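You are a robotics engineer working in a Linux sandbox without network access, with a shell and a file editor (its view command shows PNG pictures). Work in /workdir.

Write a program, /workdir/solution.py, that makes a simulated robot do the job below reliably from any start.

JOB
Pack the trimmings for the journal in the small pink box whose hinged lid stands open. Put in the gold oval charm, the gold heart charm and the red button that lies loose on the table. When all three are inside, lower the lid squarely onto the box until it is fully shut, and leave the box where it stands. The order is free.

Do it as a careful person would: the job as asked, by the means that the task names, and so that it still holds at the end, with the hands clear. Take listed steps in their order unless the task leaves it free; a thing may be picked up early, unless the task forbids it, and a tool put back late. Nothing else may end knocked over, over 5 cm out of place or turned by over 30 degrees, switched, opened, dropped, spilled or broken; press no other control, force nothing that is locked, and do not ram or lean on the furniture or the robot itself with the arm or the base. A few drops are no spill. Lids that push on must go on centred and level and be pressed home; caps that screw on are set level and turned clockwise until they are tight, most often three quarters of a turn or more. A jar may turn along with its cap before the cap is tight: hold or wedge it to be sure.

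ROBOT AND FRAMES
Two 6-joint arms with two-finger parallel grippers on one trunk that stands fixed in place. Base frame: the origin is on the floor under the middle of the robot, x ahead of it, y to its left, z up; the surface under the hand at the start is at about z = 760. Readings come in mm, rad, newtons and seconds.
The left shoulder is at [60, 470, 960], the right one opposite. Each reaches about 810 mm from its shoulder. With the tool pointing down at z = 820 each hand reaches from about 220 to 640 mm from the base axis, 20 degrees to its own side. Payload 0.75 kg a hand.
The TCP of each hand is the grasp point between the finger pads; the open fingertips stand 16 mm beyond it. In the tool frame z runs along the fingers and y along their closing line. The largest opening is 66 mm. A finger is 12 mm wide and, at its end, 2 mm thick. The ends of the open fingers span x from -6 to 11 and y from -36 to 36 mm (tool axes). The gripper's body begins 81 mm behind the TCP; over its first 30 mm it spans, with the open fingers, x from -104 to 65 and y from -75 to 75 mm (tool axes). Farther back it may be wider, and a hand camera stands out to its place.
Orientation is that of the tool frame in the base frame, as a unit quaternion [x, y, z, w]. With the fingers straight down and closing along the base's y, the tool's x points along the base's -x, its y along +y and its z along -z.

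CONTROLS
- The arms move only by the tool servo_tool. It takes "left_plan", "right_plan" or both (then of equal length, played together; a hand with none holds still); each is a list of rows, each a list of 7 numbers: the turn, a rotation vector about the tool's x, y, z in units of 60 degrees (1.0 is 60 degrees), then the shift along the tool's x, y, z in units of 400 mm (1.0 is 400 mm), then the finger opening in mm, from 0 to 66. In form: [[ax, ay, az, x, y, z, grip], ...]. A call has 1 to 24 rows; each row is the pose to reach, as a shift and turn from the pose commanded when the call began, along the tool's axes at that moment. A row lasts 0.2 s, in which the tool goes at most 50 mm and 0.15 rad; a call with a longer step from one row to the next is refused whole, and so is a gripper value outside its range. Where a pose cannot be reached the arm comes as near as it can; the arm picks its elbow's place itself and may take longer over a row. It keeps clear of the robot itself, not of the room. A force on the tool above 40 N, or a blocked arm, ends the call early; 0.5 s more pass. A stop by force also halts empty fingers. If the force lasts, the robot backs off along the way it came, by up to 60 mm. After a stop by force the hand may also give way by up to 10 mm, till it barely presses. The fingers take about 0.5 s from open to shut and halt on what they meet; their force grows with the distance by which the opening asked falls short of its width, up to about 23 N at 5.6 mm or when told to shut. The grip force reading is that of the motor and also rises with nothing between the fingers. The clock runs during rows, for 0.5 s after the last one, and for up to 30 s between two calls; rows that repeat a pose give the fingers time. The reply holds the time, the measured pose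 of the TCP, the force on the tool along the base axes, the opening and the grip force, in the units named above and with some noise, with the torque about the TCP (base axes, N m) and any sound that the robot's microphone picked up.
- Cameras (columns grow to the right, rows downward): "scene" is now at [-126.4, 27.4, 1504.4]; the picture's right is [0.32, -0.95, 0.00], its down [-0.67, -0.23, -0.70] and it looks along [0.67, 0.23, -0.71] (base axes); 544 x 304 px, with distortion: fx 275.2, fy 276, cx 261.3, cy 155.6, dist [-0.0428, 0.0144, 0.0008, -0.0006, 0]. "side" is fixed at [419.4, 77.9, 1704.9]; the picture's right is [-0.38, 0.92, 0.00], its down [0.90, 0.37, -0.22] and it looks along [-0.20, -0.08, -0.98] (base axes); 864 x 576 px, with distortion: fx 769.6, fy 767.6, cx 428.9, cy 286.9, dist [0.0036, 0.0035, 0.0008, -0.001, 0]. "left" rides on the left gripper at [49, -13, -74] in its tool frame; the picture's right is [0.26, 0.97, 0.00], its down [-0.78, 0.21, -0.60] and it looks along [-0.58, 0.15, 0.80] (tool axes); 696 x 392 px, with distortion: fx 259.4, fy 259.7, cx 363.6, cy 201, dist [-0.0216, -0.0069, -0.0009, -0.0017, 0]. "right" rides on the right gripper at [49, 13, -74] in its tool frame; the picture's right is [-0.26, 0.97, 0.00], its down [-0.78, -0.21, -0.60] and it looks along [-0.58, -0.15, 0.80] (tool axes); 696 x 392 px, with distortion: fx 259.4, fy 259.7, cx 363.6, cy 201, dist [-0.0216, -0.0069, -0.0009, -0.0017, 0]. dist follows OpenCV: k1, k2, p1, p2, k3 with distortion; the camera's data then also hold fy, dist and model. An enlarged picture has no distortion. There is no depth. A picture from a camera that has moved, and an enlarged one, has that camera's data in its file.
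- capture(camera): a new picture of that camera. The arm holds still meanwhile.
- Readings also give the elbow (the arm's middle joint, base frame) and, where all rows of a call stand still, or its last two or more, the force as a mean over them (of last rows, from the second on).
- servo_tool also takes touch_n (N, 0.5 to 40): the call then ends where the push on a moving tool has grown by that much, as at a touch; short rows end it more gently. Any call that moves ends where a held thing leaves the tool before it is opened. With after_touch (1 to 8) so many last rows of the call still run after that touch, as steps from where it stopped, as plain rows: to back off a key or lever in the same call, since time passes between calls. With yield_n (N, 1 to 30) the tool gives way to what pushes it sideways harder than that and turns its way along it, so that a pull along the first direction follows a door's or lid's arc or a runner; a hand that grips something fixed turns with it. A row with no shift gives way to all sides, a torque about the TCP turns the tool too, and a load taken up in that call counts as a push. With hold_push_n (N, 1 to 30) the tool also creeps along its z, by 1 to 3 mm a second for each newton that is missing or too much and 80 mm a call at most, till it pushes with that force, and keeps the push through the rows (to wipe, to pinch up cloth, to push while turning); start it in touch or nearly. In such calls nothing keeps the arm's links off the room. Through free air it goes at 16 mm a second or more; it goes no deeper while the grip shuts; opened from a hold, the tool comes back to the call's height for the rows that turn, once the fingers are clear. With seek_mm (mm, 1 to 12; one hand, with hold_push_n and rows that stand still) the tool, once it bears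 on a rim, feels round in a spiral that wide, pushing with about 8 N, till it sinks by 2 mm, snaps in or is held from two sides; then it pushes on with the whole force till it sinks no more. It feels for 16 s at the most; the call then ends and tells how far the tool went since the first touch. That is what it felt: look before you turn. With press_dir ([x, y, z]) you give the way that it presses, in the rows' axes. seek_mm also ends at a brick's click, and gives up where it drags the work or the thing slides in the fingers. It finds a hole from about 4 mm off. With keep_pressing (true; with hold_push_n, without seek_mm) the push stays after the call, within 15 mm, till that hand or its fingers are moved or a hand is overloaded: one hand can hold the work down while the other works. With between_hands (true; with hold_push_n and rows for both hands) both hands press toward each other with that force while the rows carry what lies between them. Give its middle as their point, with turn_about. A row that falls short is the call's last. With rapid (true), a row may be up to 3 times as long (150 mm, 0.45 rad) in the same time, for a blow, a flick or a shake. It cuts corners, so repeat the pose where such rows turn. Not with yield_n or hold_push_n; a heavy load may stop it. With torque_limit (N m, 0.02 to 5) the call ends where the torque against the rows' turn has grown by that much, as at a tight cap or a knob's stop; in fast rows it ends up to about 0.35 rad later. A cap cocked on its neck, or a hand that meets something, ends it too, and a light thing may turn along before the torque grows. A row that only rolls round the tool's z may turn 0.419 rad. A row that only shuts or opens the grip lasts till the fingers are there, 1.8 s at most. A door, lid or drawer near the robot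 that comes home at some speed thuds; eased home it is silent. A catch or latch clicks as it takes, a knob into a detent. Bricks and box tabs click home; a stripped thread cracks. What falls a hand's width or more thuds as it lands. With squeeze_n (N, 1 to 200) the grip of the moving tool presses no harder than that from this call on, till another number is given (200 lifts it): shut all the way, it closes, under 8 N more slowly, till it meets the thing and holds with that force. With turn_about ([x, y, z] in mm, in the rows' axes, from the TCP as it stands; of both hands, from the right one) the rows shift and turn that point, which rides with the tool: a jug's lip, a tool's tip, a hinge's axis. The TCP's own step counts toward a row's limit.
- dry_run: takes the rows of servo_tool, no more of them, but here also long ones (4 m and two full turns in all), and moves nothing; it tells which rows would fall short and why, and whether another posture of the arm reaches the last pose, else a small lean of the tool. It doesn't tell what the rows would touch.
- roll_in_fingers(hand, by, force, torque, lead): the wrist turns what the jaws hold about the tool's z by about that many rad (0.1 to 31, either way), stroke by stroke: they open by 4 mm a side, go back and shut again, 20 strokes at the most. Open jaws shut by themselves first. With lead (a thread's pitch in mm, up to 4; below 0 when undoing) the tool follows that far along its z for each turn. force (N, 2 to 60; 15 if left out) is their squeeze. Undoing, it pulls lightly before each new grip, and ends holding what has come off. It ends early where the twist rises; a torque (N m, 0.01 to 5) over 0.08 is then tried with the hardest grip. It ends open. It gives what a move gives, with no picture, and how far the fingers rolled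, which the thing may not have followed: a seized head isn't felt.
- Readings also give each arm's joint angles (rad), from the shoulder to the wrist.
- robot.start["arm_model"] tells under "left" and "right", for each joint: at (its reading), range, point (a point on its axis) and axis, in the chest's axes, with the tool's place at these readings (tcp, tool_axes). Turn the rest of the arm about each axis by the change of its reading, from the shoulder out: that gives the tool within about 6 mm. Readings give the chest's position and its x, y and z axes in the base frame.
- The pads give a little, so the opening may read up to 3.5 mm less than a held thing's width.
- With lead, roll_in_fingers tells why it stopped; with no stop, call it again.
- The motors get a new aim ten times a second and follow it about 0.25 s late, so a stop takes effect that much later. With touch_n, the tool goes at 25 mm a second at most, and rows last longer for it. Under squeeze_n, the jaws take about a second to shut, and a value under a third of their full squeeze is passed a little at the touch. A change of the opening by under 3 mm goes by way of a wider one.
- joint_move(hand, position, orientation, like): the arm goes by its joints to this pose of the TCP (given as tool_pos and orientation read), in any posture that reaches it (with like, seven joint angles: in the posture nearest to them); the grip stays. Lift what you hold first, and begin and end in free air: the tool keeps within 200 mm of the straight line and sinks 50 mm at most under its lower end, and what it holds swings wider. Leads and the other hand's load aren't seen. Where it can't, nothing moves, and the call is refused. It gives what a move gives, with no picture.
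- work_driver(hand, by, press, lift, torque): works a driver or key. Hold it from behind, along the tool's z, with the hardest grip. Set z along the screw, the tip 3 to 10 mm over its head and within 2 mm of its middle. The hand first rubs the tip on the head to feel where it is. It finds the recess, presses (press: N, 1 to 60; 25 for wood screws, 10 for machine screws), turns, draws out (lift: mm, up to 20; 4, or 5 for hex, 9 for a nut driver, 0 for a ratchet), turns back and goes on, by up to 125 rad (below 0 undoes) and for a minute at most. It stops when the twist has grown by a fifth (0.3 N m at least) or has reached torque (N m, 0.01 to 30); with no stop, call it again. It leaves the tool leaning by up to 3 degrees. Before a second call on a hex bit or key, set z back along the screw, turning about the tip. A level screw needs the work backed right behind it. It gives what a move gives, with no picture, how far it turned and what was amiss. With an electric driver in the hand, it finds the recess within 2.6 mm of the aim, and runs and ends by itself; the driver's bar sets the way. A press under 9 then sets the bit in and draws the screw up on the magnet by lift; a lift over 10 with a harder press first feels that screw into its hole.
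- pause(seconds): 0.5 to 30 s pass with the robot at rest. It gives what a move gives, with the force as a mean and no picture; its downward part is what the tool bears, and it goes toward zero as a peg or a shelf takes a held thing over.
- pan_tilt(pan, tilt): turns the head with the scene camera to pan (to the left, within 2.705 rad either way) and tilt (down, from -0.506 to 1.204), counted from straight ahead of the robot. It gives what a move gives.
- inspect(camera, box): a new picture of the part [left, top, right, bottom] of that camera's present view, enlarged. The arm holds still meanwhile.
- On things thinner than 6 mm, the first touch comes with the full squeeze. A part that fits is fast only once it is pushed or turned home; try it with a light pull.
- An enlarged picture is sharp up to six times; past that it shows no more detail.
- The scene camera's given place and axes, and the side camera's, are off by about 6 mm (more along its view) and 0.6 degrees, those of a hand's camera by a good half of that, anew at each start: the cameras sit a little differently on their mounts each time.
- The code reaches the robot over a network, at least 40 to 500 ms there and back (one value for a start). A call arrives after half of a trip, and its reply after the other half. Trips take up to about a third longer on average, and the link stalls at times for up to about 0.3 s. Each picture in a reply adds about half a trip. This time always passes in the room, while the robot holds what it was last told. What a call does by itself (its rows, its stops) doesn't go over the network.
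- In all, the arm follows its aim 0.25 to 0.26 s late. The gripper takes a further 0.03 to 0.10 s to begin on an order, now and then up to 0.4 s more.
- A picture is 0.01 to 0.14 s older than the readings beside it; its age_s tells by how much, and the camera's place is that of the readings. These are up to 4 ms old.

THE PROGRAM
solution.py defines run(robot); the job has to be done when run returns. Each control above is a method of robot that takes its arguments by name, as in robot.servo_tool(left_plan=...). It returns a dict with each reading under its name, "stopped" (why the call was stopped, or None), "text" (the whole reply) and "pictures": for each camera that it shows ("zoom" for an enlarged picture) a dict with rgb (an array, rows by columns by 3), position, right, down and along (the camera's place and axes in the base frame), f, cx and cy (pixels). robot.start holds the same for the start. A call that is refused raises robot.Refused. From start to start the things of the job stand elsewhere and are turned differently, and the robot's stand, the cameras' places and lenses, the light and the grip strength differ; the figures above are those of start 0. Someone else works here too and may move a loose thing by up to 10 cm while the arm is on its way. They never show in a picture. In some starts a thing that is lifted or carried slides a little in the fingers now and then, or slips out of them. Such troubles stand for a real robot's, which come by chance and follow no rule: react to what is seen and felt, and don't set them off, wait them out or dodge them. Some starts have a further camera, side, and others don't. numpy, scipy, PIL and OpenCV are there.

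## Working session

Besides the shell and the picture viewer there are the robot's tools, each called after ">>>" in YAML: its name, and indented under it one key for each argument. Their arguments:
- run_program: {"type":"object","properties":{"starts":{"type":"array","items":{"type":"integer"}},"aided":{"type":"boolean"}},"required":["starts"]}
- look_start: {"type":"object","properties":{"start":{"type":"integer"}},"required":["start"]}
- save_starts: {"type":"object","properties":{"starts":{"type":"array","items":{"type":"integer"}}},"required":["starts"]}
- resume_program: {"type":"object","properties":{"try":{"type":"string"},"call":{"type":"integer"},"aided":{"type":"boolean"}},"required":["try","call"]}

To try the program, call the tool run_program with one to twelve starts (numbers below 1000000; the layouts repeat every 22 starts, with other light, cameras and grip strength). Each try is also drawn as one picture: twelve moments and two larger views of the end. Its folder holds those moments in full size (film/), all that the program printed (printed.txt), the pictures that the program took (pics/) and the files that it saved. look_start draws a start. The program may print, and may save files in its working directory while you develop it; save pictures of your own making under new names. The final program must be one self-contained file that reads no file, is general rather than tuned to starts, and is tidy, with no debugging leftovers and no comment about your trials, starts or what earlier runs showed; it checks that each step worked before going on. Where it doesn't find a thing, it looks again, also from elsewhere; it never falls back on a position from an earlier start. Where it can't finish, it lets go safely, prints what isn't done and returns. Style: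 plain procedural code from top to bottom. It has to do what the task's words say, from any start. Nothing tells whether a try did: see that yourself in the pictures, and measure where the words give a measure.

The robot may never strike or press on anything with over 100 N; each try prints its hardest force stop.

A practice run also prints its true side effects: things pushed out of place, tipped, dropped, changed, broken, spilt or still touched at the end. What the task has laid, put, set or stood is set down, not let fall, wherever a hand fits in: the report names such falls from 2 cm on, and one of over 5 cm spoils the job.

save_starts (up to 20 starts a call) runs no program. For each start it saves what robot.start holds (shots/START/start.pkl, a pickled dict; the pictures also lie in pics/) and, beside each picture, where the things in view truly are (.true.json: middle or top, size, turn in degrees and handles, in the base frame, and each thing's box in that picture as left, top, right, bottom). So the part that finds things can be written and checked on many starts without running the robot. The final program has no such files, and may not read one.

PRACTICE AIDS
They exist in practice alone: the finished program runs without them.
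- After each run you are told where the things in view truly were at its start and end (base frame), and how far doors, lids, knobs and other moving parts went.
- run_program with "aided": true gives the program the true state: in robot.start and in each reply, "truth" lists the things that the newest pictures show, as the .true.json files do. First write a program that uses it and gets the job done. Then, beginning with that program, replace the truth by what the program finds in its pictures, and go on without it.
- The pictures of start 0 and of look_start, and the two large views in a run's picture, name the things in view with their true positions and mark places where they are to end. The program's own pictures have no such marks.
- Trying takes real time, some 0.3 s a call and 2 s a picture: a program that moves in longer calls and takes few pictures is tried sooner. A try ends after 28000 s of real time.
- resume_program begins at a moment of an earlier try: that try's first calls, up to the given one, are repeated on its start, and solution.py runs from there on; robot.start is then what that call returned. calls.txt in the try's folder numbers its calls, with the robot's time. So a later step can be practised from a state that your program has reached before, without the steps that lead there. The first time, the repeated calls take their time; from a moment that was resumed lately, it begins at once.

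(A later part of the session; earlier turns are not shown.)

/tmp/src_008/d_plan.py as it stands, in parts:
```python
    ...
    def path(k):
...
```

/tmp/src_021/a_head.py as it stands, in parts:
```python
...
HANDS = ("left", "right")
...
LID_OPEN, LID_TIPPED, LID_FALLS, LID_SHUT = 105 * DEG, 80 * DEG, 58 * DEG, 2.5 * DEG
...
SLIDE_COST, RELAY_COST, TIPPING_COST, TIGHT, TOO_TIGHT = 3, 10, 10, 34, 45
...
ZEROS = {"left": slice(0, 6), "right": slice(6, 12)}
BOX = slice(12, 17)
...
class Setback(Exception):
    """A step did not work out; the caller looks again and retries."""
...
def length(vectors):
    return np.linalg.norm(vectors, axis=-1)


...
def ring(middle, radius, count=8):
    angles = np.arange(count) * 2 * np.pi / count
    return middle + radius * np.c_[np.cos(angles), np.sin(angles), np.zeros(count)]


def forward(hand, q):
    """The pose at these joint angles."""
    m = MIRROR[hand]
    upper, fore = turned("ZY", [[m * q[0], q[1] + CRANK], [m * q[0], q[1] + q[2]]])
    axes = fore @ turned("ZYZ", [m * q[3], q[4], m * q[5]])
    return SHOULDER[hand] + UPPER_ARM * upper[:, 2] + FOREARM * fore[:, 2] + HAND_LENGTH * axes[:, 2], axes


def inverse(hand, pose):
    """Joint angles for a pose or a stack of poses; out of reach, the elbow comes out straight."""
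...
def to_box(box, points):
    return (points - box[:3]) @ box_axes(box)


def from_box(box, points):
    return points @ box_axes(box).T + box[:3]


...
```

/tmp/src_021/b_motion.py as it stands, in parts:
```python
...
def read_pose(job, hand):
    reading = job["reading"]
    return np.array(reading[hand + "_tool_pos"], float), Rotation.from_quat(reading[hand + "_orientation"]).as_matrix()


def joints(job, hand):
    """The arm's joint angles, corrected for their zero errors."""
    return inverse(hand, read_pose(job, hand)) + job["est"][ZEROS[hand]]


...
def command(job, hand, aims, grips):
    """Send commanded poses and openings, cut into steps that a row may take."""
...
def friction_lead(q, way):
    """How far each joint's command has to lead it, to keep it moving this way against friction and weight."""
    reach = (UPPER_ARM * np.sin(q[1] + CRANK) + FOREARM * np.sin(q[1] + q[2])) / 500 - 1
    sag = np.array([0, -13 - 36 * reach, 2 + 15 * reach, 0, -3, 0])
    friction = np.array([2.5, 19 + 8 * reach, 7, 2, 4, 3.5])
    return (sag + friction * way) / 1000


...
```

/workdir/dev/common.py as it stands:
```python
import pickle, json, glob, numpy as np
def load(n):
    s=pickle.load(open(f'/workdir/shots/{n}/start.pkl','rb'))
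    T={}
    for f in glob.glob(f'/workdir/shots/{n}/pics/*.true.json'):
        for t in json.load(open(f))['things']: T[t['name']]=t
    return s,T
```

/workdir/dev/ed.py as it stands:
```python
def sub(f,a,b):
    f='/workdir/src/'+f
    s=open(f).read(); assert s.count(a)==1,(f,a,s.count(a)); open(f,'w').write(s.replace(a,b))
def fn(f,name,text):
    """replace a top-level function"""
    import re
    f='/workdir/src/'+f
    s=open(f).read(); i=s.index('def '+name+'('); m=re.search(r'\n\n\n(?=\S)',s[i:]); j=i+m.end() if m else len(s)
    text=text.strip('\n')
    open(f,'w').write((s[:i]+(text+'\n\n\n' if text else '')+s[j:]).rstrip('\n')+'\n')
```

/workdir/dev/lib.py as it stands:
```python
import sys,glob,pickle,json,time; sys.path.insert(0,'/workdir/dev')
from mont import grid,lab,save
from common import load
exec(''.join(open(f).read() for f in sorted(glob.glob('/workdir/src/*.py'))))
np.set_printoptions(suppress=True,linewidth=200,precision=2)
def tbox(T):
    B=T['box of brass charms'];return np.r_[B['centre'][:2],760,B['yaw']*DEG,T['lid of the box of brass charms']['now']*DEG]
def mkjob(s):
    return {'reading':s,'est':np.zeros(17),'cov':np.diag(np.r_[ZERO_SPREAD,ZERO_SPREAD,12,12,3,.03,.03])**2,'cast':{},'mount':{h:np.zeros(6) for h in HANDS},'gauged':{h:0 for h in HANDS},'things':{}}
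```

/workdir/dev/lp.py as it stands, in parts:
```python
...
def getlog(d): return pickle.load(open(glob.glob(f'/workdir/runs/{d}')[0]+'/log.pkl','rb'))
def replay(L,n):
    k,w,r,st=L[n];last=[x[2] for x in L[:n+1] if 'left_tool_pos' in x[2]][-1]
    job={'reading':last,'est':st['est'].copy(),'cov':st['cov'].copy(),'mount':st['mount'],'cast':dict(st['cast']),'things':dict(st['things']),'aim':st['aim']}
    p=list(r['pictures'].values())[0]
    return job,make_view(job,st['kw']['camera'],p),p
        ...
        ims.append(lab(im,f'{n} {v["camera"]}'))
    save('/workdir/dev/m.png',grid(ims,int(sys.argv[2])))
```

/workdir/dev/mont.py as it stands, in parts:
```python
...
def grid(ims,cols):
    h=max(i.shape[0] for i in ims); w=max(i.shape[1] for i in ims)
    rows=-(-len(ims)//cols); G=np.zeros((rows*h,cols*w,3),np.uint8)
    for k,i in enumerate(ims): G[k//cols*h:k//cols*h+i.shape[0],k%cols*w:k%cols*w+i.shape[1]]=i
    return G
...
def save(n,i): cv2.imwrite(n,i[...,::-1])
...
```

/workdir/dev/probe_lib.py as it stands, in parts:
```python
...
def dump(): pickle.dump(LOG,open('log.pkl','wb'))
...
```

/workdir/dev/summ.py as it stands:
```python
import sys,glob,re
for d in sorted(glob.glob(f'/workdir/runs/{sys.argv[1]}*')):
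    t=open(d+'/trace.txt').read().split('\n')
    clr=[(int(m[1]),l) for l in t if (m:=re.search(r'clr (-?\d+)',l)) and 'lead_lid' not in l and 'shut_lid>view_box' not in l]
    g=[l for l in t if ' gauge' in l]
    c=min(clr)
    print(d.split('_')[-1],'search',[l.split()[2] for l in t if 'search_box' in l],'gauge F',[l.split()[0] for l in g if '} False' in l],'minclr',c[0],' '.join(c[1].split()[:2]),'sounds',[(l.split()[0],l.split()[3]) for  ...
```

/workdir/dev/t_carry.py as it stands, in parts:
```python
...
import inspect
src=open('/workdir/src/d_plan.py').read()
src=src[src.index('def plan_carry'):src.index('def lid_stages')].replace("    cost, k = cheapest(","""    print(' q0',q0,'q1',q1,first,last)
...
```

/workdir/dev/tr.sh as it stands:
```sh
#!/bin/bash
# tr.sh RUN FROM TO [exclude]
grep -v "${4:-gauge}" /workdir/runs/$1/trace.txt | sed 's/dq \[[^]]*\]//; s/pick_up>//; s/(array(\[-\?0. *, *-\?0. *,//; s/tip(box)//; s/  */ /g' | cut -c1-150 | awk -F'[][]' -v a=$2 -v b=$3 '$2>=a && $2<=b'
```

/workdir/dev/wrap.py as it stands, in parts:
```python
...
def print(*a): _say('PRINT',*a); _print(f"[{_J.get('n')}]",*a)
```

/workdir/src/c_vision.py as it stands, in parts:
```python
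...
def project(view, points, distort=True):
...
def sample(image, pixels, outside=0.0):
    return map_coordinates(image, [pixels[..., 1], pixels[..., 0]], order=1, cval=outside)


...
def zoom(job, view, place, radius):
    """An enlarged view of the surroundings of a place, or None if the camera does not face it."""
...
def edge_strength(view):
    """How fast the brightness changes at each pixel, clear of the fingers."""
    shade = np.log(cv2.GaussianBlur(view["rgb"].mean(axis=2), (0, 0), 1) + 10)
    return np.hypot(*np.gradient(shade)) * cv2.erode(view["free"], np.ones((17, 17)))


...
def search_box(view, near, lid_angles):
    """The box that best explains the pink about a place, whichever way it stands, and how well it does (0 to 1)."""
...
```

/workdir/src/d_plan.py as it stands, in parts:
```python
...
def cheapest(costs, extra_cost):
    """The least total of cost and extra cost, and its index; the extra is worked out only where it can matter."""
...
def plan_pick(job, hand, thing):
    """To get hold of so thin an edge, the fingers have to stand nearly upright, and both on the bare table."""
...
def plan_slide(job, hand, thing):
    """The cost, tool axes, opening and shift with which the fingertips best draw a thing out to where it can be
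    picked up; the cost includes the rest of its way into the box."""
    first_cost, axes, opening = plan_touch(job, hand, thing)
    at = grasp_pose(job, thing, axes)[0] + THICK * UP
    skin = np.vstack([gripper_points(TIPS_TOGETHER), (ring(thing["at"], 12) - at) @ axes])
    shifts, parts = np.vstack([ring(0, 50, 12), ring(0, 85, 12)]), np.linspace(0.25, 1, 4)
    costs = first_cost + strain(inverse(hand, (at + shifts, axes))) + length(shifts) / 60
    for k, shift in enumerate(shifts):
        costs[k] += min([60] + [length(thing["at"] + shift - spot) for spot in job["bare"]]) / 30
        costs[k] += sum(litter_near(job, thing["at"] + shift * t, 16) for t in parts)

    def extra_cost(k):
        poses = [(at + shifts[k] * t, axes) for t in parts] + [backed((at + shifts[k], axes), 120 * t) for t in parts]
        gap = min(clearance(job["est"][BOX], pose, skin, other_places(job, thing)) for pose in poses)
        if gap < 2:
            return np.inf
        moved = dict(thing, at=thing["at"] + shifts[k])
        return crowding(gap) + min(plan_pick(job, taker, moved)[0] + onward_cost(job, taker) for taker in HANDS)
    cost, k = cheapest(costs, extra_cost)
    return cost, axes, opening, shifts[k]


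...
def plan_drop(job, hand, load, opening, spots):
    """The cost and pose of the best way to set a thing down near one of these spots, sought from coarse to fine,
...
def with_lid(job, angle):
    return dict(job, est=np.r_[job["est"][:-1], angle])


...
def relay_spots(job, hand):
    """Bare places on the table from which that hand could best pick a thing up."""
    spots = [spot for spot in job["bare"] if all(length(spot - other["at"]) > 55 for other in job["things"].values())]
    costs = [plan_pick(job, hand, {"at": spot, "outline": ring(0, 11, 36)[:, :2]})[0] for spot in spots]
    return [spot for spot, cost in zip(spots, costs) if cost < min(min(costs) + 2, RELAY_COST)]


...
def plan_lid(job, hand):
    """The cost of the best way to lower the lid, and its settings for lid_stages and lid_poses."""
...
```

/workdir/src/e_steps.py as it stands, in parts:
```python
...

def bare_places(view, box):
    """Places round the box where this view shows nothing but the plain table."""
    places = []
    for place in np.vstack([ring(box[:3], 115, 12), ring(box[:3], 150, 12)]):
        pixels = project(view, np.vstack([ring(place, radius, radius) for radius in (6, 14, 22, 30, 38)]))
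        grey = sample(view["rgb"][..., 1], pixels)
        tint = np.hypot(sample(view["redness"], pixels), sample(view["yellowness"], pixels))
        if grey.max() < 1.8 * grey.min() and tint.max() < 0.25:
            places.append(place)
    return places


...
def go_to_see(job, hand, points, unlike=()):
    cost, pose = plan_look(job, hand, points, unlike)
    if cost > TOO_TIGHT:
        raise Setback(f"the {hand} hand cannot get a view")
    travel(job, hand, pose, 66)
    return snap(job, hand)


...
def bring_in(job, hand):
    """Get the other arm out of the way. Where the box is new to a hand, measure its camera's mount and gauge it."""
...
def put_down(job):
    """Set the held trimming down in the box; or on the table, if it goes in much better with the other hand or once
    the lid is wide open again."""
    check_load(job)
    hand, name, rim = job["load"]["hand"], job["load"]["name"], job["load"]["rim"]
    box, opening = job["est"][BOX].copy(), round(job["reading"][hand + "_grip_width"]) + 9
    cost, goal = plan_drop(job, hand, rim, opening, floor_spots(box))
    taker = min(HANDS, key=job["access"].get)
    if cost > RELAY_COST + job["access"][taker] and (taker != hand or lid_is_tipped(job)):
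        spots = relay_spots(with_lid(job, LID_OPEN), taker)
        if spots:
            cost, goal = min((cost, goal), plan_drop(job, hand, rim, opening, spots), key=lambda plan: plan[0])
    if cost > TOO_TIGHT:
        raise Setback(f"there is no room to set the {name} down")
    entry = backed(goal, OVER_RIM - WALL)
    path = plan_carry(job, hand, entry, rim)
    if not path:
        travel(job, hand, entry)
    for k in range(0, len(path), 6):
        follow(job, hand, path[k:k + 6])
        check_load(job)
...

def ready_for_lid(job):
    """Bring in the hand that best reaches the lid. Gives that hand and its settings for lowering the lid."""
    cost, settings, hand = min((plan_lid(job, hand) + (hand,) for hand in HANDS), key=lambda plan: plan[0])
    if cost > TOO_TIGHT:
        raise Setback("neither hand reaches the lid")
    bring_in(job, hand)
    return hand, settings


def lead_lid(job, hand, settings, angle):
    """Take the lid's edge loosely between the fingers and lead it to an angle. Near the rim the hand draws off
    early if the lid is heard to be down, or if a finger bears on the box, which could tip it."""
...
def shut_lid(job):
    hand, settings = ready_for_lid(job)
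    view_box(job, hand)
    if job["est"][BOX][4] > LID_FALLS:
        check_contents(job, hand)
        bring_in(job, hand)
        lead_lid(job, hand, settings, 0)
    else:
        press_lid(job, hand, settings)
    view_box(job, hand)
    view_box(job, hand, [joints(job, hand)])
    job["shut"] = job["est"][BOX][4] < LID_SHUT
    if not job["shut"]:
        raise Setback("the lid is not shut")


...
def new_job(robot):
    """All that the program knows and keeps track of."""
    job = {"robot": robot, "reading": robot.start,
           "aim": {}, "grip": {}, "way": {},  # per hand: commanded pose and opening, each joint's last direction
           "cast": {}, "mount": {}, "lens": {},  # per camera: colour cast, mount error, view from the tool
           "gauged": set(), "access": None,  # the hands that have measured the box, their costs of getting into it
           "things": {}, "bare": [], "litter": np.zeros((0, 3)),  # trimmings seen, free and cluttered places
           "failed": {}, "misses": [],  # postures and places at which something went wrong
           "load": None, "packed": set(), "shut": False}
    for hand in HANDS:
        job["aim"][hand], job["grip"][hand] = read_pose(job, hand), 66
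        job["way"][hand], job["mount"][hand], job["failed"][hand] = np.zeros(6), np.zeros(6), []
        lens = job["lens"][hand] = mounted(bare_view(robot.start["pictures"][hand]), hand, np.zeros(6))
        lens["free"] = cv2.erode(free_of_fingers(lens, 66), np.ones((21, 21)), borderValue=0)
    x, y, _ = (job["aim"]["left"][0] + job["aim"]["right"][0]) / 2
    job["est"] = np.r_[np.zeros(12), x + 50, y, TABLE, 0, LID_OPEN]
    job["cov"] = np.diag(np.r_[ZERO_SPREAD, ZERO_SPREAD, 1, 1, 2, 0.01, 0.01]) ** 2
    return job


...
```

```bash
cd /workdir/dev; export OMP_NUM_THREADS=1; python - <<'E'
from lp import *
D=pickle.load(open('/tmp/lead.pkl','rb'))
np.set_printoptions(precision=0)
for key,rows in D.items():
    for i,r in enumerate(rows):
        if r['stopped']:
            f=lambda rs:np.median([(r['lead']-friction_lead(r['q'],r['way']))*1000 for r in rs if r['rest']] or [np.zeros(6)],axis=0)
            print(key,r['n'],r['stopped'][-75:-40],'before',f(rows[:i]),'after',f(rows[i+1:i+12]),'late',f(rows[-20:]))
L=getlog('022_start240')
for n in (88,89,90): print(L[n][1],L[n][2]['text'][:400] if n==89 else '',L[n][2]['right_tool_pos'],L[n+1][3]['aim']['right'][0],L[n][2]['t'])
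np.set_printoptions(precision=3); print(np.array(L[89][3]['kw']['right_plan'])*[60,60,60,400,400,400,1]); print(L[89][2].keys())
E
```

```text
('018_start109', 'left') 226 adings are from after the stop); th before [ 1. -0.  5.  4. -2. -3.] after [-1.  5. -8.  6.  8. -2.] late [-1.  9. -8.  3.  9.  0.]
('019_start120', 'left') 137 ): the held thing left the tool; th before [ 1. -1.  5.  3. -2. -0.] after [ 1.  1. -2.  5.  5.  4.] late [ 1. -0. -3. -1.  2.  6.]
('020_start221', 'left') 201 adings are from after the stop); th before [-1. -1.  6.  1. -2. -0.] after [-2.  8. -1.  9.  8. -4.] late [-1.  9. -0.  4.  5. -4.]
('020_start230', 'left') 139 ): the held thing left the tool; th before [-1. -1.  1. -1. -0. -0.] after [-0.  2. 13.  5. -3. -2.] late [-5. -3. 15.  2. -5.  0.]
('022_start236', 'right') 118 ): the held thing left the tool; th before [-0.  4.  1. -5. -1.  5.] after [ 0.  8. -5.  2. -3. -3.] late [ 3.  5.  1.  2. -4. -2.]
('022_start240', 'right') 89 ): the held thing left the tool; th before [ 1.  1. -3. -2.  4.  1.] after [  2.  35. -14.   1.  10.  -3.] late [  3.  44. -15.   9.   6.  -3.]
put_down  [366.7, -88.0, 807.9] [366. -88. 804.] 181.4
put_down t: 183.3
left_tool_pos: [326.1, 480.0, 1039.1]
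left_orientation: [0.009, 1.0, 0.021, -0.001]
left_force: [1.6, 0.5, 1.7]
left_torque: [0.0, 0.31, -0.02]
left_grip_width: 65.9
left_finger_force: 0.1
left_joint angles: [-0.005, -0.302, 0.0, 1.957, -0.042, 1.489, -0.019]
left_elbow: [28.0, 469.9, 1263.9]
right_tool_pos: [361.4, -48.1, 811.2]
right_orientation: [-0.695, 0.703, 0.143, -0.042]
right_for [361.4, -48.1, 811.2] [361. -48. 811.] 183.3
get_clear>set_grip  [361.4, -48.9, 811.0] [361. -48. 811.] 186.0
[[ -2.057  -0.574  -6.582 -12.882   6.868  -4.718   0.   ]
 [ -3.841  -1.461 -13.351 -24.786  13.934 -10.396   0.   ]
 [ -5.578  -2.564 -20.237 -36.47   19.996 -10.756   0.   ]
 [ -7.249  -3.879 -27.238 -48.066  25.8    -9.892   0.   ]
 [ -8.834  -5.404 -34.349 -59.608  31.55   -8.949   0.   ]
 [-10.319  -7.136 -41.567 -71.103  37.269  -8.08    0.   ]
 [-10.319  -7.136 -41.567 -71.103  37.269  -8.08    0.   ]
 [-10.319  -7.136 -41.567 -71.103  37.269  -8.08    0.   ]]
dict_keys(['stopped', 'text', 't', 'left_tool_pos', 'left_orientation', 'left_force', 'left_torque', 'left_grip_width', 'left_finger_force', 'left_joint angles', 'left_elbow', 'right_tool_pos', 'right_orientation', 'right_force', 'right_torque', 'right_grip_width', 'right_finger_force', 'right_joint angles', 'right_elbow', "right joints allow a turn about the tool's z of", 'chest position', 'chest axes', 'head pan, tilt', 'stopped in row 5 (right hand)', 'pictures'])
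```

```bash
cd /workdir/dev; export OMP_NUM_THREADS=1; python - <<'E'
from lp import *
D=pickle.load(open('/tmp/lead.pkl','rb'))
np.set_printoptions(precision=1)
print(getlog('022_start240')[89][2]['text'].split('\n')[-2:])
for gain,thr in ((0,0),(.3,.02),(.5,.02),(.5,.04),(.7,.02),(1,.02)):
    E=[[] for j in range(6)];E2=[]
    for key,rows in D.items():
        b=np.zeros(6);pw=np.zeros(6)
        for r in rows:
            if 'nudge' in r['w'] or 'set_grip' in r['w'] or r['stopped'] or not r['rest']: continue
            s=(r['lead']-friction_lead(r['q'],r['way']))*1000
            for j in range(6):
                if r['way'][j]!=pw[j] and r['moved'][j]*r['way'][j]>0.005 and not r['w'].endswith('slide_out'):
                    if key==('022_start240','right') and r['n']>89:
                        if j==1: E2.append(s[j]-b[j])
                    else: E[j].append(s[j]-b[j])
            b+=gain*(r['moved']*r['way']>thr)*(s-b); pw=r['way']
    print(gain,thr,np.array([np.sqrt(np.mean(np.square(e))) for e in E]),np.array([np.percentile(np.abs(e),99) for e in E]),np.round(E2[:14]),np.std(E2[3:]).round(1))
E
```

```text
['head pan, tilt: [0.054, 0.977]', 'stopped in row 5 (right hand): the held thing left the tool; the commanded pose is now the measured one']
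0 0 [5.  5.  6.7 6.7 5.7 7. ] [19.6 14.7 22.  20.4 16.1 21.2] [57. 32. 36. 40. 50. 40. 28. 39. 37. 44. 44. 36. 43. 35.] 6.0
0.3 0.02 [5.4 4.9 6.3 5.9 5.4 7.2] [18.7 14.1 18.7 18.6 14.7 21.2] [ 55.   6.  -1.   3.  10.  -1. -12.   2.  -3.   7.   1.  -6.   3.  -6.] 6.6
0.5 0.02 [5.8 5.3 6.7 6.2 5.7 7.7] [19.2 14.6 20.8 19.  16.  21.7] [ 54.   3.  -3.   2.  10.   0. -11.   5.  -4.   7.  -0.  -6.   3.  -6.] 6.9
0.5 0.04 [5.8 5.3 6.8 6.2 5.7 7.6] [19.  15.4 21.3 18.6 15.9 21.2] [ 53.   3.  -4.   1.  10.   0. -11.   5.  -1.   8.  -0.  -5.   2.  -6.] 6.3
0.7 0.02 [6.3 5.7 7.3 6.6 6.1 8.2] [20.1 15.5 22.1 20.4 17.5 23.9] [ 53.   4.  -2.   3.  11.   2. -11.   7.  -5.   8.  -0.  -6.   3.  -6.] 7.1
1 0.02 [7.3 6.5 8.4 7.5 6.9 9.2] [22.  18.2 25.7 25.1 18.6 25.8] [ 51.   7.  -1.   3.  12.   5. -12.  11.  -6.   9.   0.  -7.   1.  -5.] 7.4
```

```bash
cd /workdir/dev; export OMP_NUM_THREADS=1; python - <<'E'
from ed import *
fn('b_motion.py','follow','''
def surplus_lead(job, hand):
    """How much farther the command leads each joint than friction and weight account for."""
    q = joints(job, hand)
    return inverse(hand, job["aim"][hand]) + job["est"][ZEROS[hand]] - q - friction_lead(q, job["way"][hand])


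def follow(job, hand, poses, grips=None):
    """Lead the hand through these poses, one to a row, starting from where it has truly got to. A joint keeps its
    surplus lead till it turns back; then it gets the surplus that it has usually needed of late."""
    zeros, start, usual = job["est"][ZEROS[hand]], joints(job, hand), job["surplus"][hand]
    q, way, surplus = start, job["way"][hand], surplus_lead(job, hand)
    grips = list(np.broadcast_to(job["grip"][hand] if grips is None else grips, len(poses)))
    aims = []
    for pose in poses:
        goal = inverse(hand, pose)
        turns_back = (np.abs(goal - q) > 0.001) & (np.sign(goal - q) != way)
        way = np.where(turns_back, np.sign(goal - q), way)
        surplus = np.where(turns_back, usual, surplus)
        aims.append(forward(hand, goal - zeros + friction_lead(goal, way) + surplus))
        q = goal
    job["way"][hand] = way
    command(job, hand, aims + aims[-1:] * 2, grips + grips[-1:] * 2)
    moved_on = (joints(job, hand) - start) * way > 0.02
    job["surplus"][hand] = usual + 0.3 * moved_on * (surplus_lead(job, hand) - usual)
''')
sub('e_steps.py','''           "aim": {}, "grip": {}, "way": {},  # per hand: commanded pose and opening, each joint's last direction
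''','''           "aim": {}, "grip": {},  # per hand: commanded pose and opening
           "way": {}, "surplus": {},  # per hand: each joint's last direction and usual surplus lead
''')
sub('e_steps.py','''        job["aim"][hand], job["grip"][hand] = read_pose(job, hand), 66
        job["way"][hand], job["mount"][hand], job["failed"][hand] = np.zeros(6), np.zeros(6), []
''','''        job["aim"][hand], job["grip"][hand], job["failed"][hand] = read_pose(job, hand), 66, []
        job["way"][hand], job["surplus"][hand], job["mount"][hand] = np.zeros((3, 6))
''')
E
cat res.py; cat x.py; cat t_plan.py; cat > t_relay.py <<'E'
from lp import *
def full(L,n):
    k,w,r,st=L[n]
    class R: start=L[0][2]
    job=new_job(R); job.update(st['more']); job.update({k:st[k] for k in('est','cov','mount','aim','cast','things')})
    job['reading']=[x[2] for x in L[:n] if 'left_tool_pos' in x[2]][-1]
    return job
if __name__=='__main__':
  for d,n in (('022_start241',102),('022_start263',106)):
    L=getlog(d); job=full(L,n-1); rim=job['load']['rim']; box=job['est'][BOX]
    for s in np.vstack([ring(box[:3], r, 12) for r in (115,150,190)]):
        if s[1]>120 or s[0]>470: continue
        th={"at": s, "outline": ring(0, 11, 36)[:, :2]}
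        print(d,s,any(length(s[:2]-b[:2])<15 for b in job['bare']),'%.1f %.1f'%(plan_pick(job,'left',th)[0],plan_drop(job,'right',rim,30,[s])[0]))
E
python t_relay.py
```

```text
def _restore(robot,run_name,n):
    L=_pk.load(open(f'/workdir/runs/{run_name}/log.pkl','rb'))
    rob=_Rob(robot); rob.start=L[0][2]
    _J['T']={t['name']:t for t in robot.start.get('truth') or []}
    _LOG.append(('start','',L[0][2],{}))
    job=new_job(rob); st=L[n+1][3]
    job.update({k:st[k] for k in ('est','cov','mount','aim','cast','things')})
    job['reading']=[x[2] for x in L[:n+1] if 'left_tool_pos' in x[2]][-1]
    if 'more' in st:
        job.update(st['more']); job['way']=L[n][3]['more']['way']
    else:
        for h in HANDS:
            q=joints(job,h); d=inverse(h,job['aim'][h])+job['est'][ZEROS[h]]-q-friction_lead(q,np.zeros(6))
            job['way'][h]=np.sign(d); job['grip'][h]=round(job['reading'][h+'_grip_width'])
        job['access']={h:plan_drop(dict(job,things={}),h,ring(TIP,14),32,floor_spots(job['est'][BOX]))[0] for h in HANDS}
    return job
def _truth(tag):
    _print(tag,[(n[:4],t['centre'],t.get('yaw'),t.get('tilt'),t.get('now')) for n,t in _J['T'].items() if n in TRIMMINGS or 'box of' in n])
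def run(robot):
    try: _test(_restore(robot,*_FROM))
    except Setback as e: print('SETBACK',e)
    finally:
        _pk.dump(_LOG,open('log.pkl','wb')); open('trace.txt','w').write('\n'.join(_TXT)+'\n')
_FROM=('020_start230',84)
def _test(job):
    globals()['new_job']=lambda r:job
    job['access']=access_costs(job)
    _run(job['robot'])
from lib import *
def fake(t):
    a=np.linspace(0,2*np.pi,60);o=np.c_[np.cos(a),np.sin(a)]*np.array(t['size'][:2])/2
    return {'at':np.array(t['centre']),'outline':o@turned('z',t['yaw']*DEG)[:2,:2].T}
def lean(a): return round(np.degrees(np.arccos(np.clip(-a[2,2],-1,1))))
class R: pass
def setpose(job,h,p,g):
    job['reading']=dict(job['reading']);job['reading'].update({h+'_tool_pos':p[0],h+'_orientation':Rotation.from_matrix(p[1]).as_quat(),h+'_grip_width':g})
def mk(n):
    s,T=load(n);r=R();r.start=s;job=new_job(r);job['est'][BOX]=box=tbox(T)
    job['access']={h:plan_drop(job,h,ring(TIP,14),32,floor_spots(box))[0] for h in HANDS}
    job['things']={k:fake(T[k]) for k in TRIMMINGS if k in T}
    job['bare']=[p for p in np.vstack([ring(box[:3],115,12),ring(box[:3],150,12)]) if 255<p[0]<470]
    return job,box
def simulate(job,name):
    o=''
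    for _ in range(7):
        box=job['est'][BOX]
        t=job['things'][name];t0=time.time()
        h=choose_hand(job,t)
        c,a,op,d=plan_fetch(job,h,t)
        o+=f' {h[0]}{c:.0f}/{lean(a)}'
        ang=better_lid_angle(job,t,c)
        if ang: o+=f' LID{ang/DEG:.0f}';job['est'][-1]=ang-(3*DEG if ang>1.6 else 0);continue
        if not c<TOO_TIGHT+onward_cost(job,h): return o+' FAIL'
        p=grasp_pose(job,t,a)
        if d is not None:
            o+=f'S{np.int32(to_box(box,t["at"])[:2])}>{np.int32(to_box(box,t["at"]+d)[:2])}({time.time()-t0:.0f}s)';job['things'][name]=dict(t,at=t['at']+d);continue
        job['things'].pop(name);rim=ring(0,14)@a+TIP;setpose(job,h,backed(p,18),20)
        c,g=plan_drop(job,h,rim,30,floor_spots(box))
        taker=min(HANDS,key=job['access'].get)
        if c>RELAY_COST+job['access'][taker] and (taker!=h or lid_is_tipped(job)):
            sp=relay_spots(with_lid(job,LID_OPEN),taker)
            if sp: c,g=min((c,g),plan_drop(job,h,rim,30,sp),key=lambda x:x[0])
        P=plan_carry(job,h,backed(g,40),rim)
        o+=f' d{c:.0f}/{lean(g[1])}{np.int32(to_box(box,tip_of(g))[:2])} c{len(P)}'
        if c>TOO_TIGHT: return o+' FAILDROP'
        job['things'][name]=dict(t,at=np.r_[tip_of(g)[:2],762])
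        if over_floor(box,tip_of(g)): job['packed'].add(name);return o
    return o+' LOOP'
if __name__=='__main__':
  for n in map(int,sys.argv[1:]):
    job,box=mk(n)
    print(n,' |'.join(simulate(job,k) for k in list(job['things'])),'| lid %.1f'%min(plan_lid(job,h)[0] for h in HANDS),flush=True)
022_start241 [331.93  82.69 759.59] False 22.4 0.7
022_start241 [347.33  25.19 759.59] False 22.4 0.7
022_start241 [389.43 -16.9  759.59] True inf 0.9
022_start241 [446.93 -32.31 759.59] True inf 0.1
022_start241 [296.93  82.69 759.59] False 0.5 0.5
022_start241 [317.02   7.69 759.59] True 0.7 0.1
022_start241 [371.93 -47.21 759.59] True 11.6 0.0
022_start241 [446.93 -67.31 759.59] True inf 0.0
022_start241 [256.93  82.69 759.59] False 0.1 0.3
022_start241 [282.38 -12.31 759.59] False 0.0 0.0
022_start241 [351.93 -81.85 759.59] False 5.6 0.0
022_start241 [ 446.93 -107.31  759.59] False inf 0.0
022_start263 [333.9   84.4  759.17] False 22.9 0.8
022_start263 [349.31  26.9  759.17] False 22.9 0.7
022_start263 [391.4  -15.19 759.17] False inf 0.9
022_start263 [448.9  -30.6  759.17] False inf 0.2
022_start263 [298.9   84.4  759.17] False 0.6 0.5
022_start263 [318.99   9.4  759.17] False 0.5 0.2
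022_start263 [373.9  -45.5  759.17] False 11.2 0.0
022_start263 [448.9  -65.6  759.17] False inf 0.0
022_start263 [258.9   84.4  759.17] False 0.1 0.3
022_start263 [284.35 -10.6  759.17] False 0.0 0.0
022_start263 [353.9  -80.14 759.17] False 5.3 0.0
022_start263 [ 448.9  -105.6   759.17] False inf 0.0
```

```bash
cd /workdir/dev; export OMP_NUM_THREADS=1; cat > t_bare.py <<'E'
from lp import *
import os
if not os.path.exists('/tmp/zoom.pkl'):
    Z=[]
    for d in sorted(glob.glob('/workdir/runs/02[02]*')+glob.glob('/workdir/runs/01[89]*')):
        L=pickle.load(open(d+'/log.pkl','rb'))
        n=[n for n,(k,w,r,st) in enumerate(L) if k=='inspect'][0]
        Z.append((d.split('start')[-1],L[:n+1],L[n+1][3]['est'][BOX]))
    pickle.dump(Z,open('/tmp/zoom.pkl','wb'))
Z=pickle.load(open('/tmp/zoom.pkl','rb'));ims=[];o=[]
for name,L,b in Z:
    job,v,p=replay(L,len(L)-1); B=bare_places(v,b); o.append((name,len(B)))
    if name in sys.argv[1:]:
        im=p['rgb'].copy()
        for s in B: cv2.circle(im,tuple(np.int32(project(v,s))),3,(0,255,0),-1)
        ims.append(lab(cv2.resize(im,(480,300)),name))
print(o); save('/workdir/dev/m.png',grid(ims,3))
E
python t_bare.py 241 263 121 233 229 224
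```

```text
[('100', 9), ('101', 12), ('102', 7), ('103', 10), ('104', 9), ('105', 7), ('106', 1), ('107', 7), ('108', 10), ('109', 8), ('110', 8), ('111', 10), ('109', 8), ('112', 11), ('113', 9), ('114', 11), ('115', 10), ('116', 8), ('117', 8), ('118', 6), ('119', 11), ('120', 5), ('121', 11), ('131', 9), ('220', 9), ('221', 12), ('222', 9), ('223', 7), ('224', 11), ('225', 10), ('226', 7), ('227', 8), ('228', 3), ('229', 8), ('230', 5), ('231', 11), ('232', 8), ('233', 10), ('234', 9), ('235', 10), ('236', 10), ('237', 7), ('238', 4), ('239', 5), ('240', 10), ('241', 7), ('252', 7), ('263', 8)]
```

View /workdir/dev/m.png

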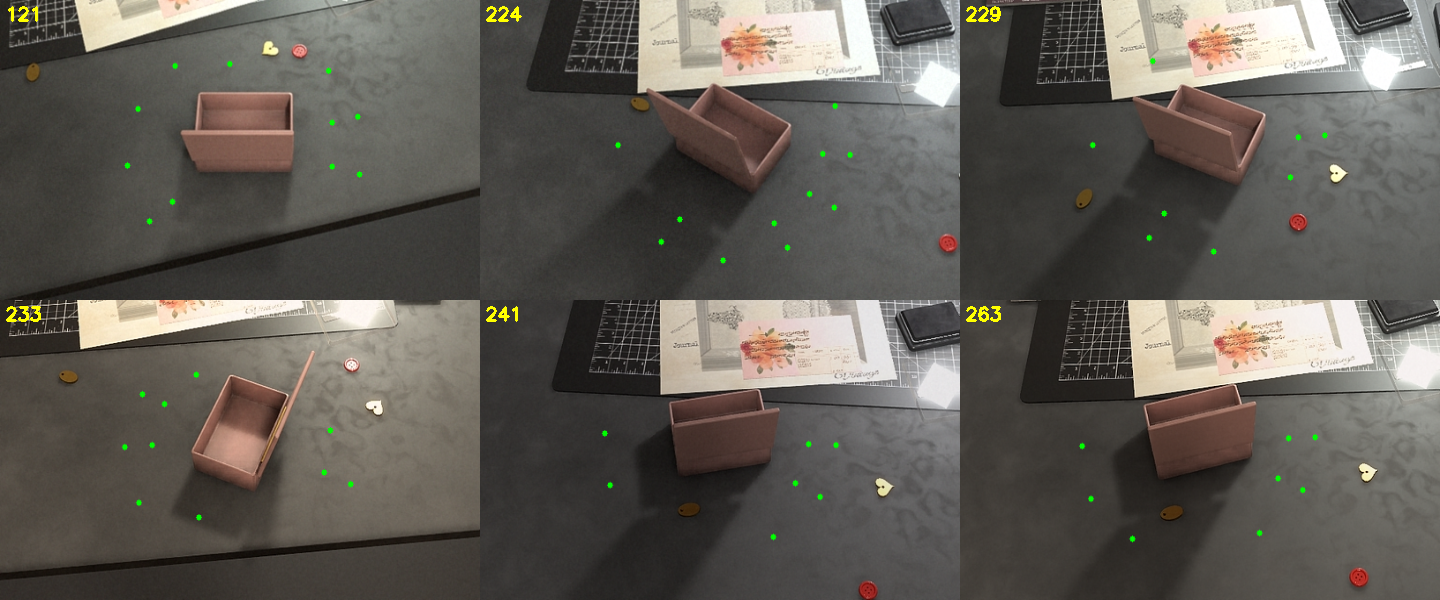

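```bash
cd /workdir/dev; export OMP_NUM_THREADS=1; python - <<'E'
from ed import *
fn('e_steps.py','bare_places','''
def bare_places(view, box):
    """Places round the box, in its frame, where this view shows nothing but the plain table."""
    places = np.vstack([ring(box[:3], radius, radius // 8) for radius in (115, 150, 185)])
    pixels = project(view, places[:, None] + np.vstack([ring(0, radius, 3 * radius) for radius in range(4, 38, 4)]))
    edges = sample(edge_strength(view), pixels, 1) > 0.05
    tinted = sample(np.hypot(view["redness"], view["yellowness"]), pixels) > 0.25
    bright = sample(view["rgb"][..., 1], pixels) > 190
    return to_box(box, places[np.mean(edges | tinted | bright, axis=1) < 0.015])
''')
sub('e_steps.py','''"things": {}, "bare": [], "litter": np.zeros((0, 3)),  # trimmings seen, free and cluttered places''','''"things": {}, "bare": None, "litter": np.zeros((0, 3)),  # trimmings seen, free and cluttered places''')
sub('d_plan.py','''        costs[k] += min([60] + [length(thing["at"] + shift - spot) for spot in job["bare"]]) / 30
''','''        costs[k] += np.min(length(to_box(job["est"][BOX], thing["at"] + shift) - job["bare"]), initial=60) / 30
''')
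fn('d_plan.py','relay_spots','''
def plan_relay(job, hand, taker, load, opening):
    """The cost and pose of the best way to set a thing down on a bare place from which the taker can pick it up."""
    spots = [spot for spot in from_box(job["est"][BOX], job["bare"])
             if all(length(spot - other["at"]) > 55 for other in job["things"].values())]
    outline = ring(0, 11, 36)[:, :2]
    costs = [plan_pick(with_lid(job, LID_OPEN), taker, {"at": spot, "outline": outline})[0] for spot in spots]
    cost, k = cheapest(costs, lambda k: plan_drop(job, hand, load, opening, [spots[k]])[0])
    if cost == np.inf:
        return cost, None
    return cost + job["access"][taker], plan_drop(job, hand, load, opening, [spots[k]])[1]
''')
sub('e_steps.py','''        spots = relay_spots(with_lid(job, LID_OPEN), taker)
        if spots:
            cost, goal = min((cost, goal), plan_drop(job, hand, rim, opening, spots), key=lambda plan: plan[0])
''','''        cost, goal = min((cost, goal), plan_relay(job, hand, taker, rim, opening), key=lambda plan: plan[0])
''')
E
sed -i 's/B=bare_places(v,b);/B=from_box(b,bare_places(v,b));/' t_bare.py; python t_bare.py 241 106 228 238 120 237
```

```text
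[('100', 21), ('101', 21), ('102', 19), ('103', 20), ('104', 19), ('105', 11), ('106', 13), ('107', 21), ('108', 16), ('109', 23), ('110', 19), ('111', 20), ('109', 23), ('112', 22), ('113', 18), ('114', 23), ('115', 17), ('116', 22), ('117', 15), ('118', 18), ('119', 19), ('120', 16), ('121', 24), ('131', 22), ('220', 19), ('221', 18), ('222', 24), ('223', 17), ('224', 25), ('225', 18), ('226', 20), ('227', 17), ('228', 17), ('229', 17), ('230', 17), ('231', 25), ('232', 19), ('233', 19), ('234', 20), ('235', 20), ('236', 21), ('237', 10), ('238', 14), ('239', 21), ('240', 16), ('241', 19), ('252', 19), ('263', 24)]
```

View /workdir/dev/m.png

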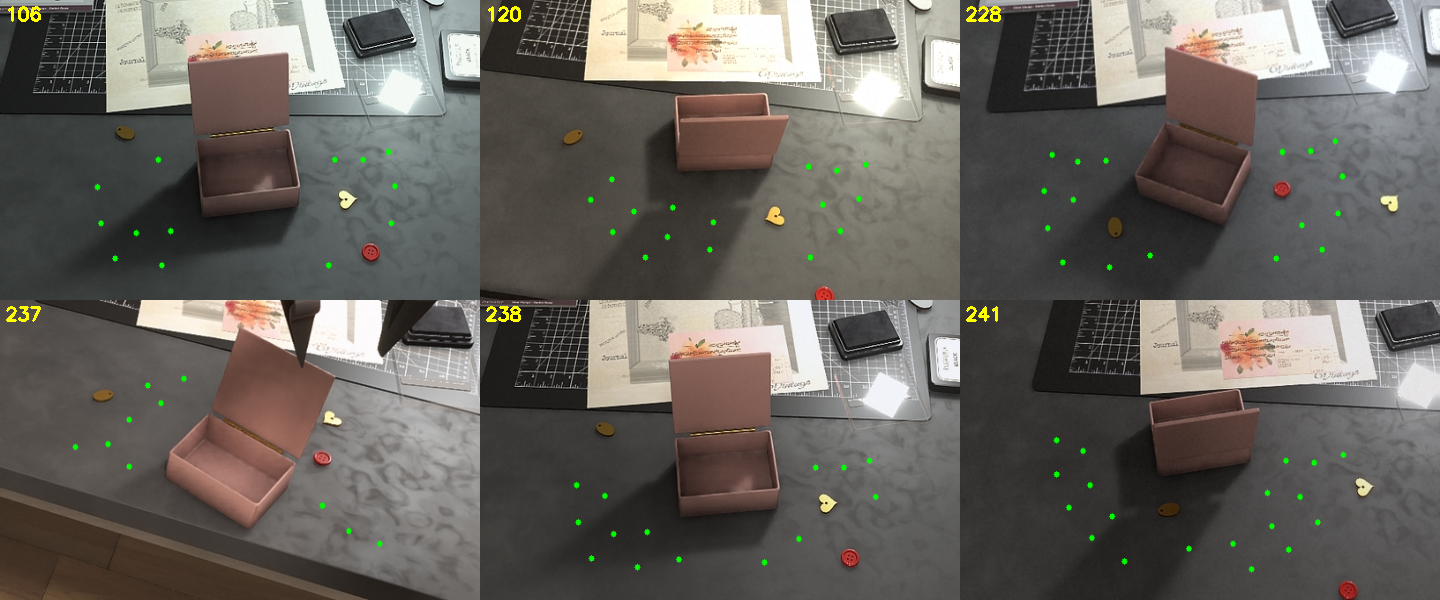

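```bash
cd /workdir/dev; export OMP_NUM_THREADS=1; python - <<'E'
from ed import *
sub('e_steps.py','''    if cost > TOO_TIGHT:
        raise Setback(f"there is no room to set''','''    if cost > TOO_TIGHT:
        job["access"] = None
        raise Setback(f"there is no room to set''')
fn('e_steps.py','ready_for_lid','''
def ready_for_lid(job):
    """Bring in the hand that best reaches the lid. Gives that hand and its settings for lowering the lid."""
    plans = [plan_lid(job, hand) + (hand,) for hand in HANDS]
    plans = [plan for plan in plans if plan[0] < TOO_TIGHT]
    if not plans:
        raise Setback("neither hand reaches the lid")
    _, settings, hand = min(plans, key=lambda plan: plan[0] + 5 * job["lid misses"].count(plan[2]))
    bring_in(job, hand)
    return hand, settings
''')
sub('e_steps.py','''    if not job["shut"]:
        raise''','''    if not job["shut"]:
        job["lid misses"].append(hand)
        raise''')
sub('e_steps.py','''"failed": {}, "misses": [],  # postures and places at which something went wrong''','''"failed": {}, "misses": [], "lid misses": [],  # postures, places and hands with which it went wrong''')
s=open('t_plan.py').read()
s=s.replace("job['bare']=[p for p in np.vstack([ring(box[:3],115,12),ring(box[:3],150,12)]) if 255<p[0]<470]","job['bare']=to_box(box,np.array([p for p in np.vstack([ring(box[:3],r,r//8) for r in (115,150,185)]) if 275<p[0]<470 and all(length(p-t['at'])>50 for t in job['things'].values())]))")
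s=s.replace("""            sp=relay_spots(with_lid(job,LID_OPEN),taker)
            if sp: c,g=min((c,g),plan_drop(job,h,rim,30,sp),key=lambda x:x[0])""","""            t0=time.time();c,g=min((c,g),plan_relay(job,h,taker,rim,30),key=lambda x:x[0]);o+=' R%.0fs'%(time.time()-t0)""")
open('t_plan.py','w').write(s)
E
python t_plan.py 4 9 13 > /tmp/a.txt 2>&1 & python t_plan.py 21 10 18; wait; cat /tmp/a.txt
```

```text
21  l15/29S[53 89]>[135  69](8s) l4/5 d3/33[-27   7] c40 | r14/0 R2s d4/0[-28 178] c15 l4/0 d8/8[10  0] c37 | l10/14S[-134  227]>[-73 168](2s) l4/5 d12/18[-17 -13] c36 | lid 1.4
10  l5/0 d4/32[-27   4] c15 | r17/22S[-53 109]>[-21 147](7s) l5/5 d14/12[8 3] c30 | l11/21S[-100  206]>[-51 197](1s) l6/5 d14/29[-25   1] c32 | lid 2.9
18  l4/0 d3/27[23  5] c16 | r4/0 d3/26[-23  10] c26 | r4/0 d6/14[-1 -3] c13 | lid 0.9
4  l6/0 d9/2[-16  -9] c20 | r10/0 d9/38[31 -1] c22 | r10/0 R3s d6/0[-153   93] c13 l6/0 d9/14[6 8] c33 | lid 3.3
9  l14/0 R5s d4/11[-128  122] c17 r4/0 d3/31[25  9] c25 | r4/0 d12/17[ 28 -18] c14 | r4/0 d4/20[-2 13] c11 | lid 1.5
13  l4/0 d4/21[-24   3] c30 | r8/0 d12/5[ 13 -14] c27 | r8/0 R1s d4/15[105 -38] c29 l4/0 d2/14[ 4 13] c11 | lid 0.7
```

```bash
cd /workdir/dev; python summ.py 022 | cut -c1-260; ./tr.sh 022_start234 138 153
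```

```text
start232 search ['0.94'] gauge F ['[25]', '[25]'] minclr 8 [152] put_down>glide sounds [] lid ['-0.7'] scan 0 highcarry 0
start233 search ['0.93'] gauge F [] minclr 5 [135] put_down>glide sounds [] lid ['-1.5'] scan 0 highcarry 0
start234 search ['0.94'] gauge F [] minclr 10 [112] put_down sounds [('[210]', 'thud')] lid ['-0.8'] scan 0 highcarry 0
start235 search ['0.78', '0.98'] gauge F ['[62]'] minclr 7 [251] put_down>glide sounds [] lid ['-0.4'] scan 0 highcarry 0
start236 search ['0.86'] gauge F [] minclr 9 [146] put_down sounds [('[118]', 'in')] lid ['-0.5'] scan 1 highcarry 0
start237 search ['0.85'] gauge F [] minclr 9 [186] put_down sounds [('[219]', 'thud')] lid ['-0.5'] scan 2 highcarry 0
start238 search ['0.71'] gauge F [] minclr 8 [104] put_down sounds [] lid ['-0.8'] scan 0 highcarry 0
start239 search ['0.88'] gauge F [] minclr 12 [137] put_down sounds [] lid ['0.5'] scan 0 highcarry 0
start240 search ['0.94'] gauge F [] minclr 9 [128] put_down sounds [('[89]', 'in')] lid ['104.7'] scan 2 highcarry 0
start241 search ['0.93'] gauge F [] minclr 11 [33] pick_up>slide_out sounds [] lid ['105.4'] scan 0 highcarry 0
start252 search ['0.98'] gauge F [] minclr 5 [99] put_down>glide sounds [('[196]', 'thud')] lid ['-0.7'] scan 0 highcarry 0
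start263 search ['0.97'] gauge F [] minclr 6 [38] pick_up>slide_out>rise>glide sounds [] lid ['104.9'] scan 0 highcarry 0
[138] pinch_up>touch_down r -3.]),) [ -0.7 -70.9 6. ] F [3.1, 3.9, -2.1] g 40.0 0.0
[139] pinch_up>touch_down r -3.]),) [ 0.8 -69.8 6. ] F [5.8, 6.0, 0.4] g 40.0 0.1
[140] pinch_up>touch_down r -3.]),) [ 1.1 -69.5 6. ] F [1.1, -0.6, 1.2] g 40.0 0.0
[141] pinch_up>touch_down r -3.]),) [ 2.3 -68.4 6. ] F [4.9, 6.1, 1.9] g 40.0 0.1
[142] pinch_up>touch_down r -3.]),) [ 2.7 -68. 4.7] F [3.6, 5.1, 3.9] g 40.0 0.1
[143] pinch_up>touch_down r -1.5]),) [ 2.7 -68.1 4.1] F [3.4, 3.9, 5.4] g 40.0 0.0
[144] pinch_up>touch_down r -1.5]),) [ 2.6 -68.1 3.7] F [2.4, 2.9, 4.5] g 40.0 0.1
[145] pinch_up>touch_down r -1.5]),) [ 2.4 -68.5 2.5] F [-2.9, -4.4, 5.7] g 40.0 0.0
[146] pinch_up>touch_down r -1.5]),) [ 2.4 -68.2 0.7] F [-2.9, -4.7, 5.8] g 40.0 0.1
[147] pinch_up>touch_down r -1.5]),) [ 2.5 -68.2 0.1] F [-4.4, -6.5, 6.2] g 40.2 0.6
[148] pinch_up>touch_down r -1.5]),) [ 2.6 -68.2 0.1] F [-5.3, -6.1, 8.9] g 40.3 1.1
[149] pinch_up>touch_down r 2.6]),) [ 2.7 -68.2 0.1] F [-6.4, -7.8, 6.9] g 40.5 0.9
[150] pinch_up>touch_down r 2.]),) [ 2.7 -68.2 0.1] F [5.2, 5.7, 5.1] g 40.3 0.7
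[151] pinch_up>touch_down r 1.4]),) [ 2.6 -68.2 0.1] F [6.9, 9.7, 4.5] g 40.2 0.2
[152] seen right butt [381.6 -56.7] [21.3 20.7] m0.1;
[152] PRINT Setback: the fingers came down beside the button
[153] get_clear>rise>glide r 11 [ -5.9 -75.7 130.1] err [ -2.5 -3.5 -19.9] F [0.0, -0.3, -8.1] g 40.0 clr 98 
```

```bash
cd /workdir/dev; export OMP_NUM_THREADS=1; python - <<'E'
import lib
from lp import *
Z=pickle.load(open('/tmp/zoom.pkl','rb'))
new=lib.pinkness
old=lambda view: view["rgb"] @ np.float32([1, -1.6, 0.6])
R=[]
for name,L,b in Z:
    job,v,p=replay(L,len(L)-1); o=[]
    for f in (old,new):
        lib.pinkness=f; s,bx=search_box(v,np.r_[b[:2]+5,760],[LID_OPEN]); o+=[s]
    R.append((round(float(o[0]),2),round(float(o[1]),2),name))
print(sorted(R)[:8]); print(sorted(R,key=lambda r:r[1])[:8])
E
```

```text
[(0.77, 0.73, '228'), (0.82, 0.67, '106'), (0.84, 0.71, '238'), (0.85, 0.87, '102'), (0.86, 0.78, '118'), (0.88, 0.94, '231'), (0.9, 0.9, '113'), (0.91, 0.94, '234')]
[(0.82, 0.67, '106'), (0.84, 0.71, '238'), (0.77, 0.73, '228'), (0.97, 0.78, '103'), (0.86, 0.78, '118'), (0.94, 0.78, '235'), (0.97, 0.82, '104'), (0.98, 0.84, '112')]
```

```bash
cd /workdir/dev; python - <<'E'
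from ed import *
fn('c_vision.py','pinkness','''
def pinkness(view):
    """How pink each pixel is. From close by, thin bright lines count too, for the light washes out the box's edges."""
    green = np.float32(view["rgb"][..., 1])
    lines = cv2.morphologyEx(green, cv2.MORPH_TOPHAT, cv2.getStructuringElement(cv2.MORPH_ELLIPSE, (15, 15)))
    washed_out = np.clip((green - 165) / 2, 0, 0.75 * lines) if view["camera"] in HANDS else 0
    return view["rgb"] @ np.float32([1, -1.6, 0.6]) + washed_out
''')
E
cd ..; dev/build.sh wrap
```

```text
1593 lines
```

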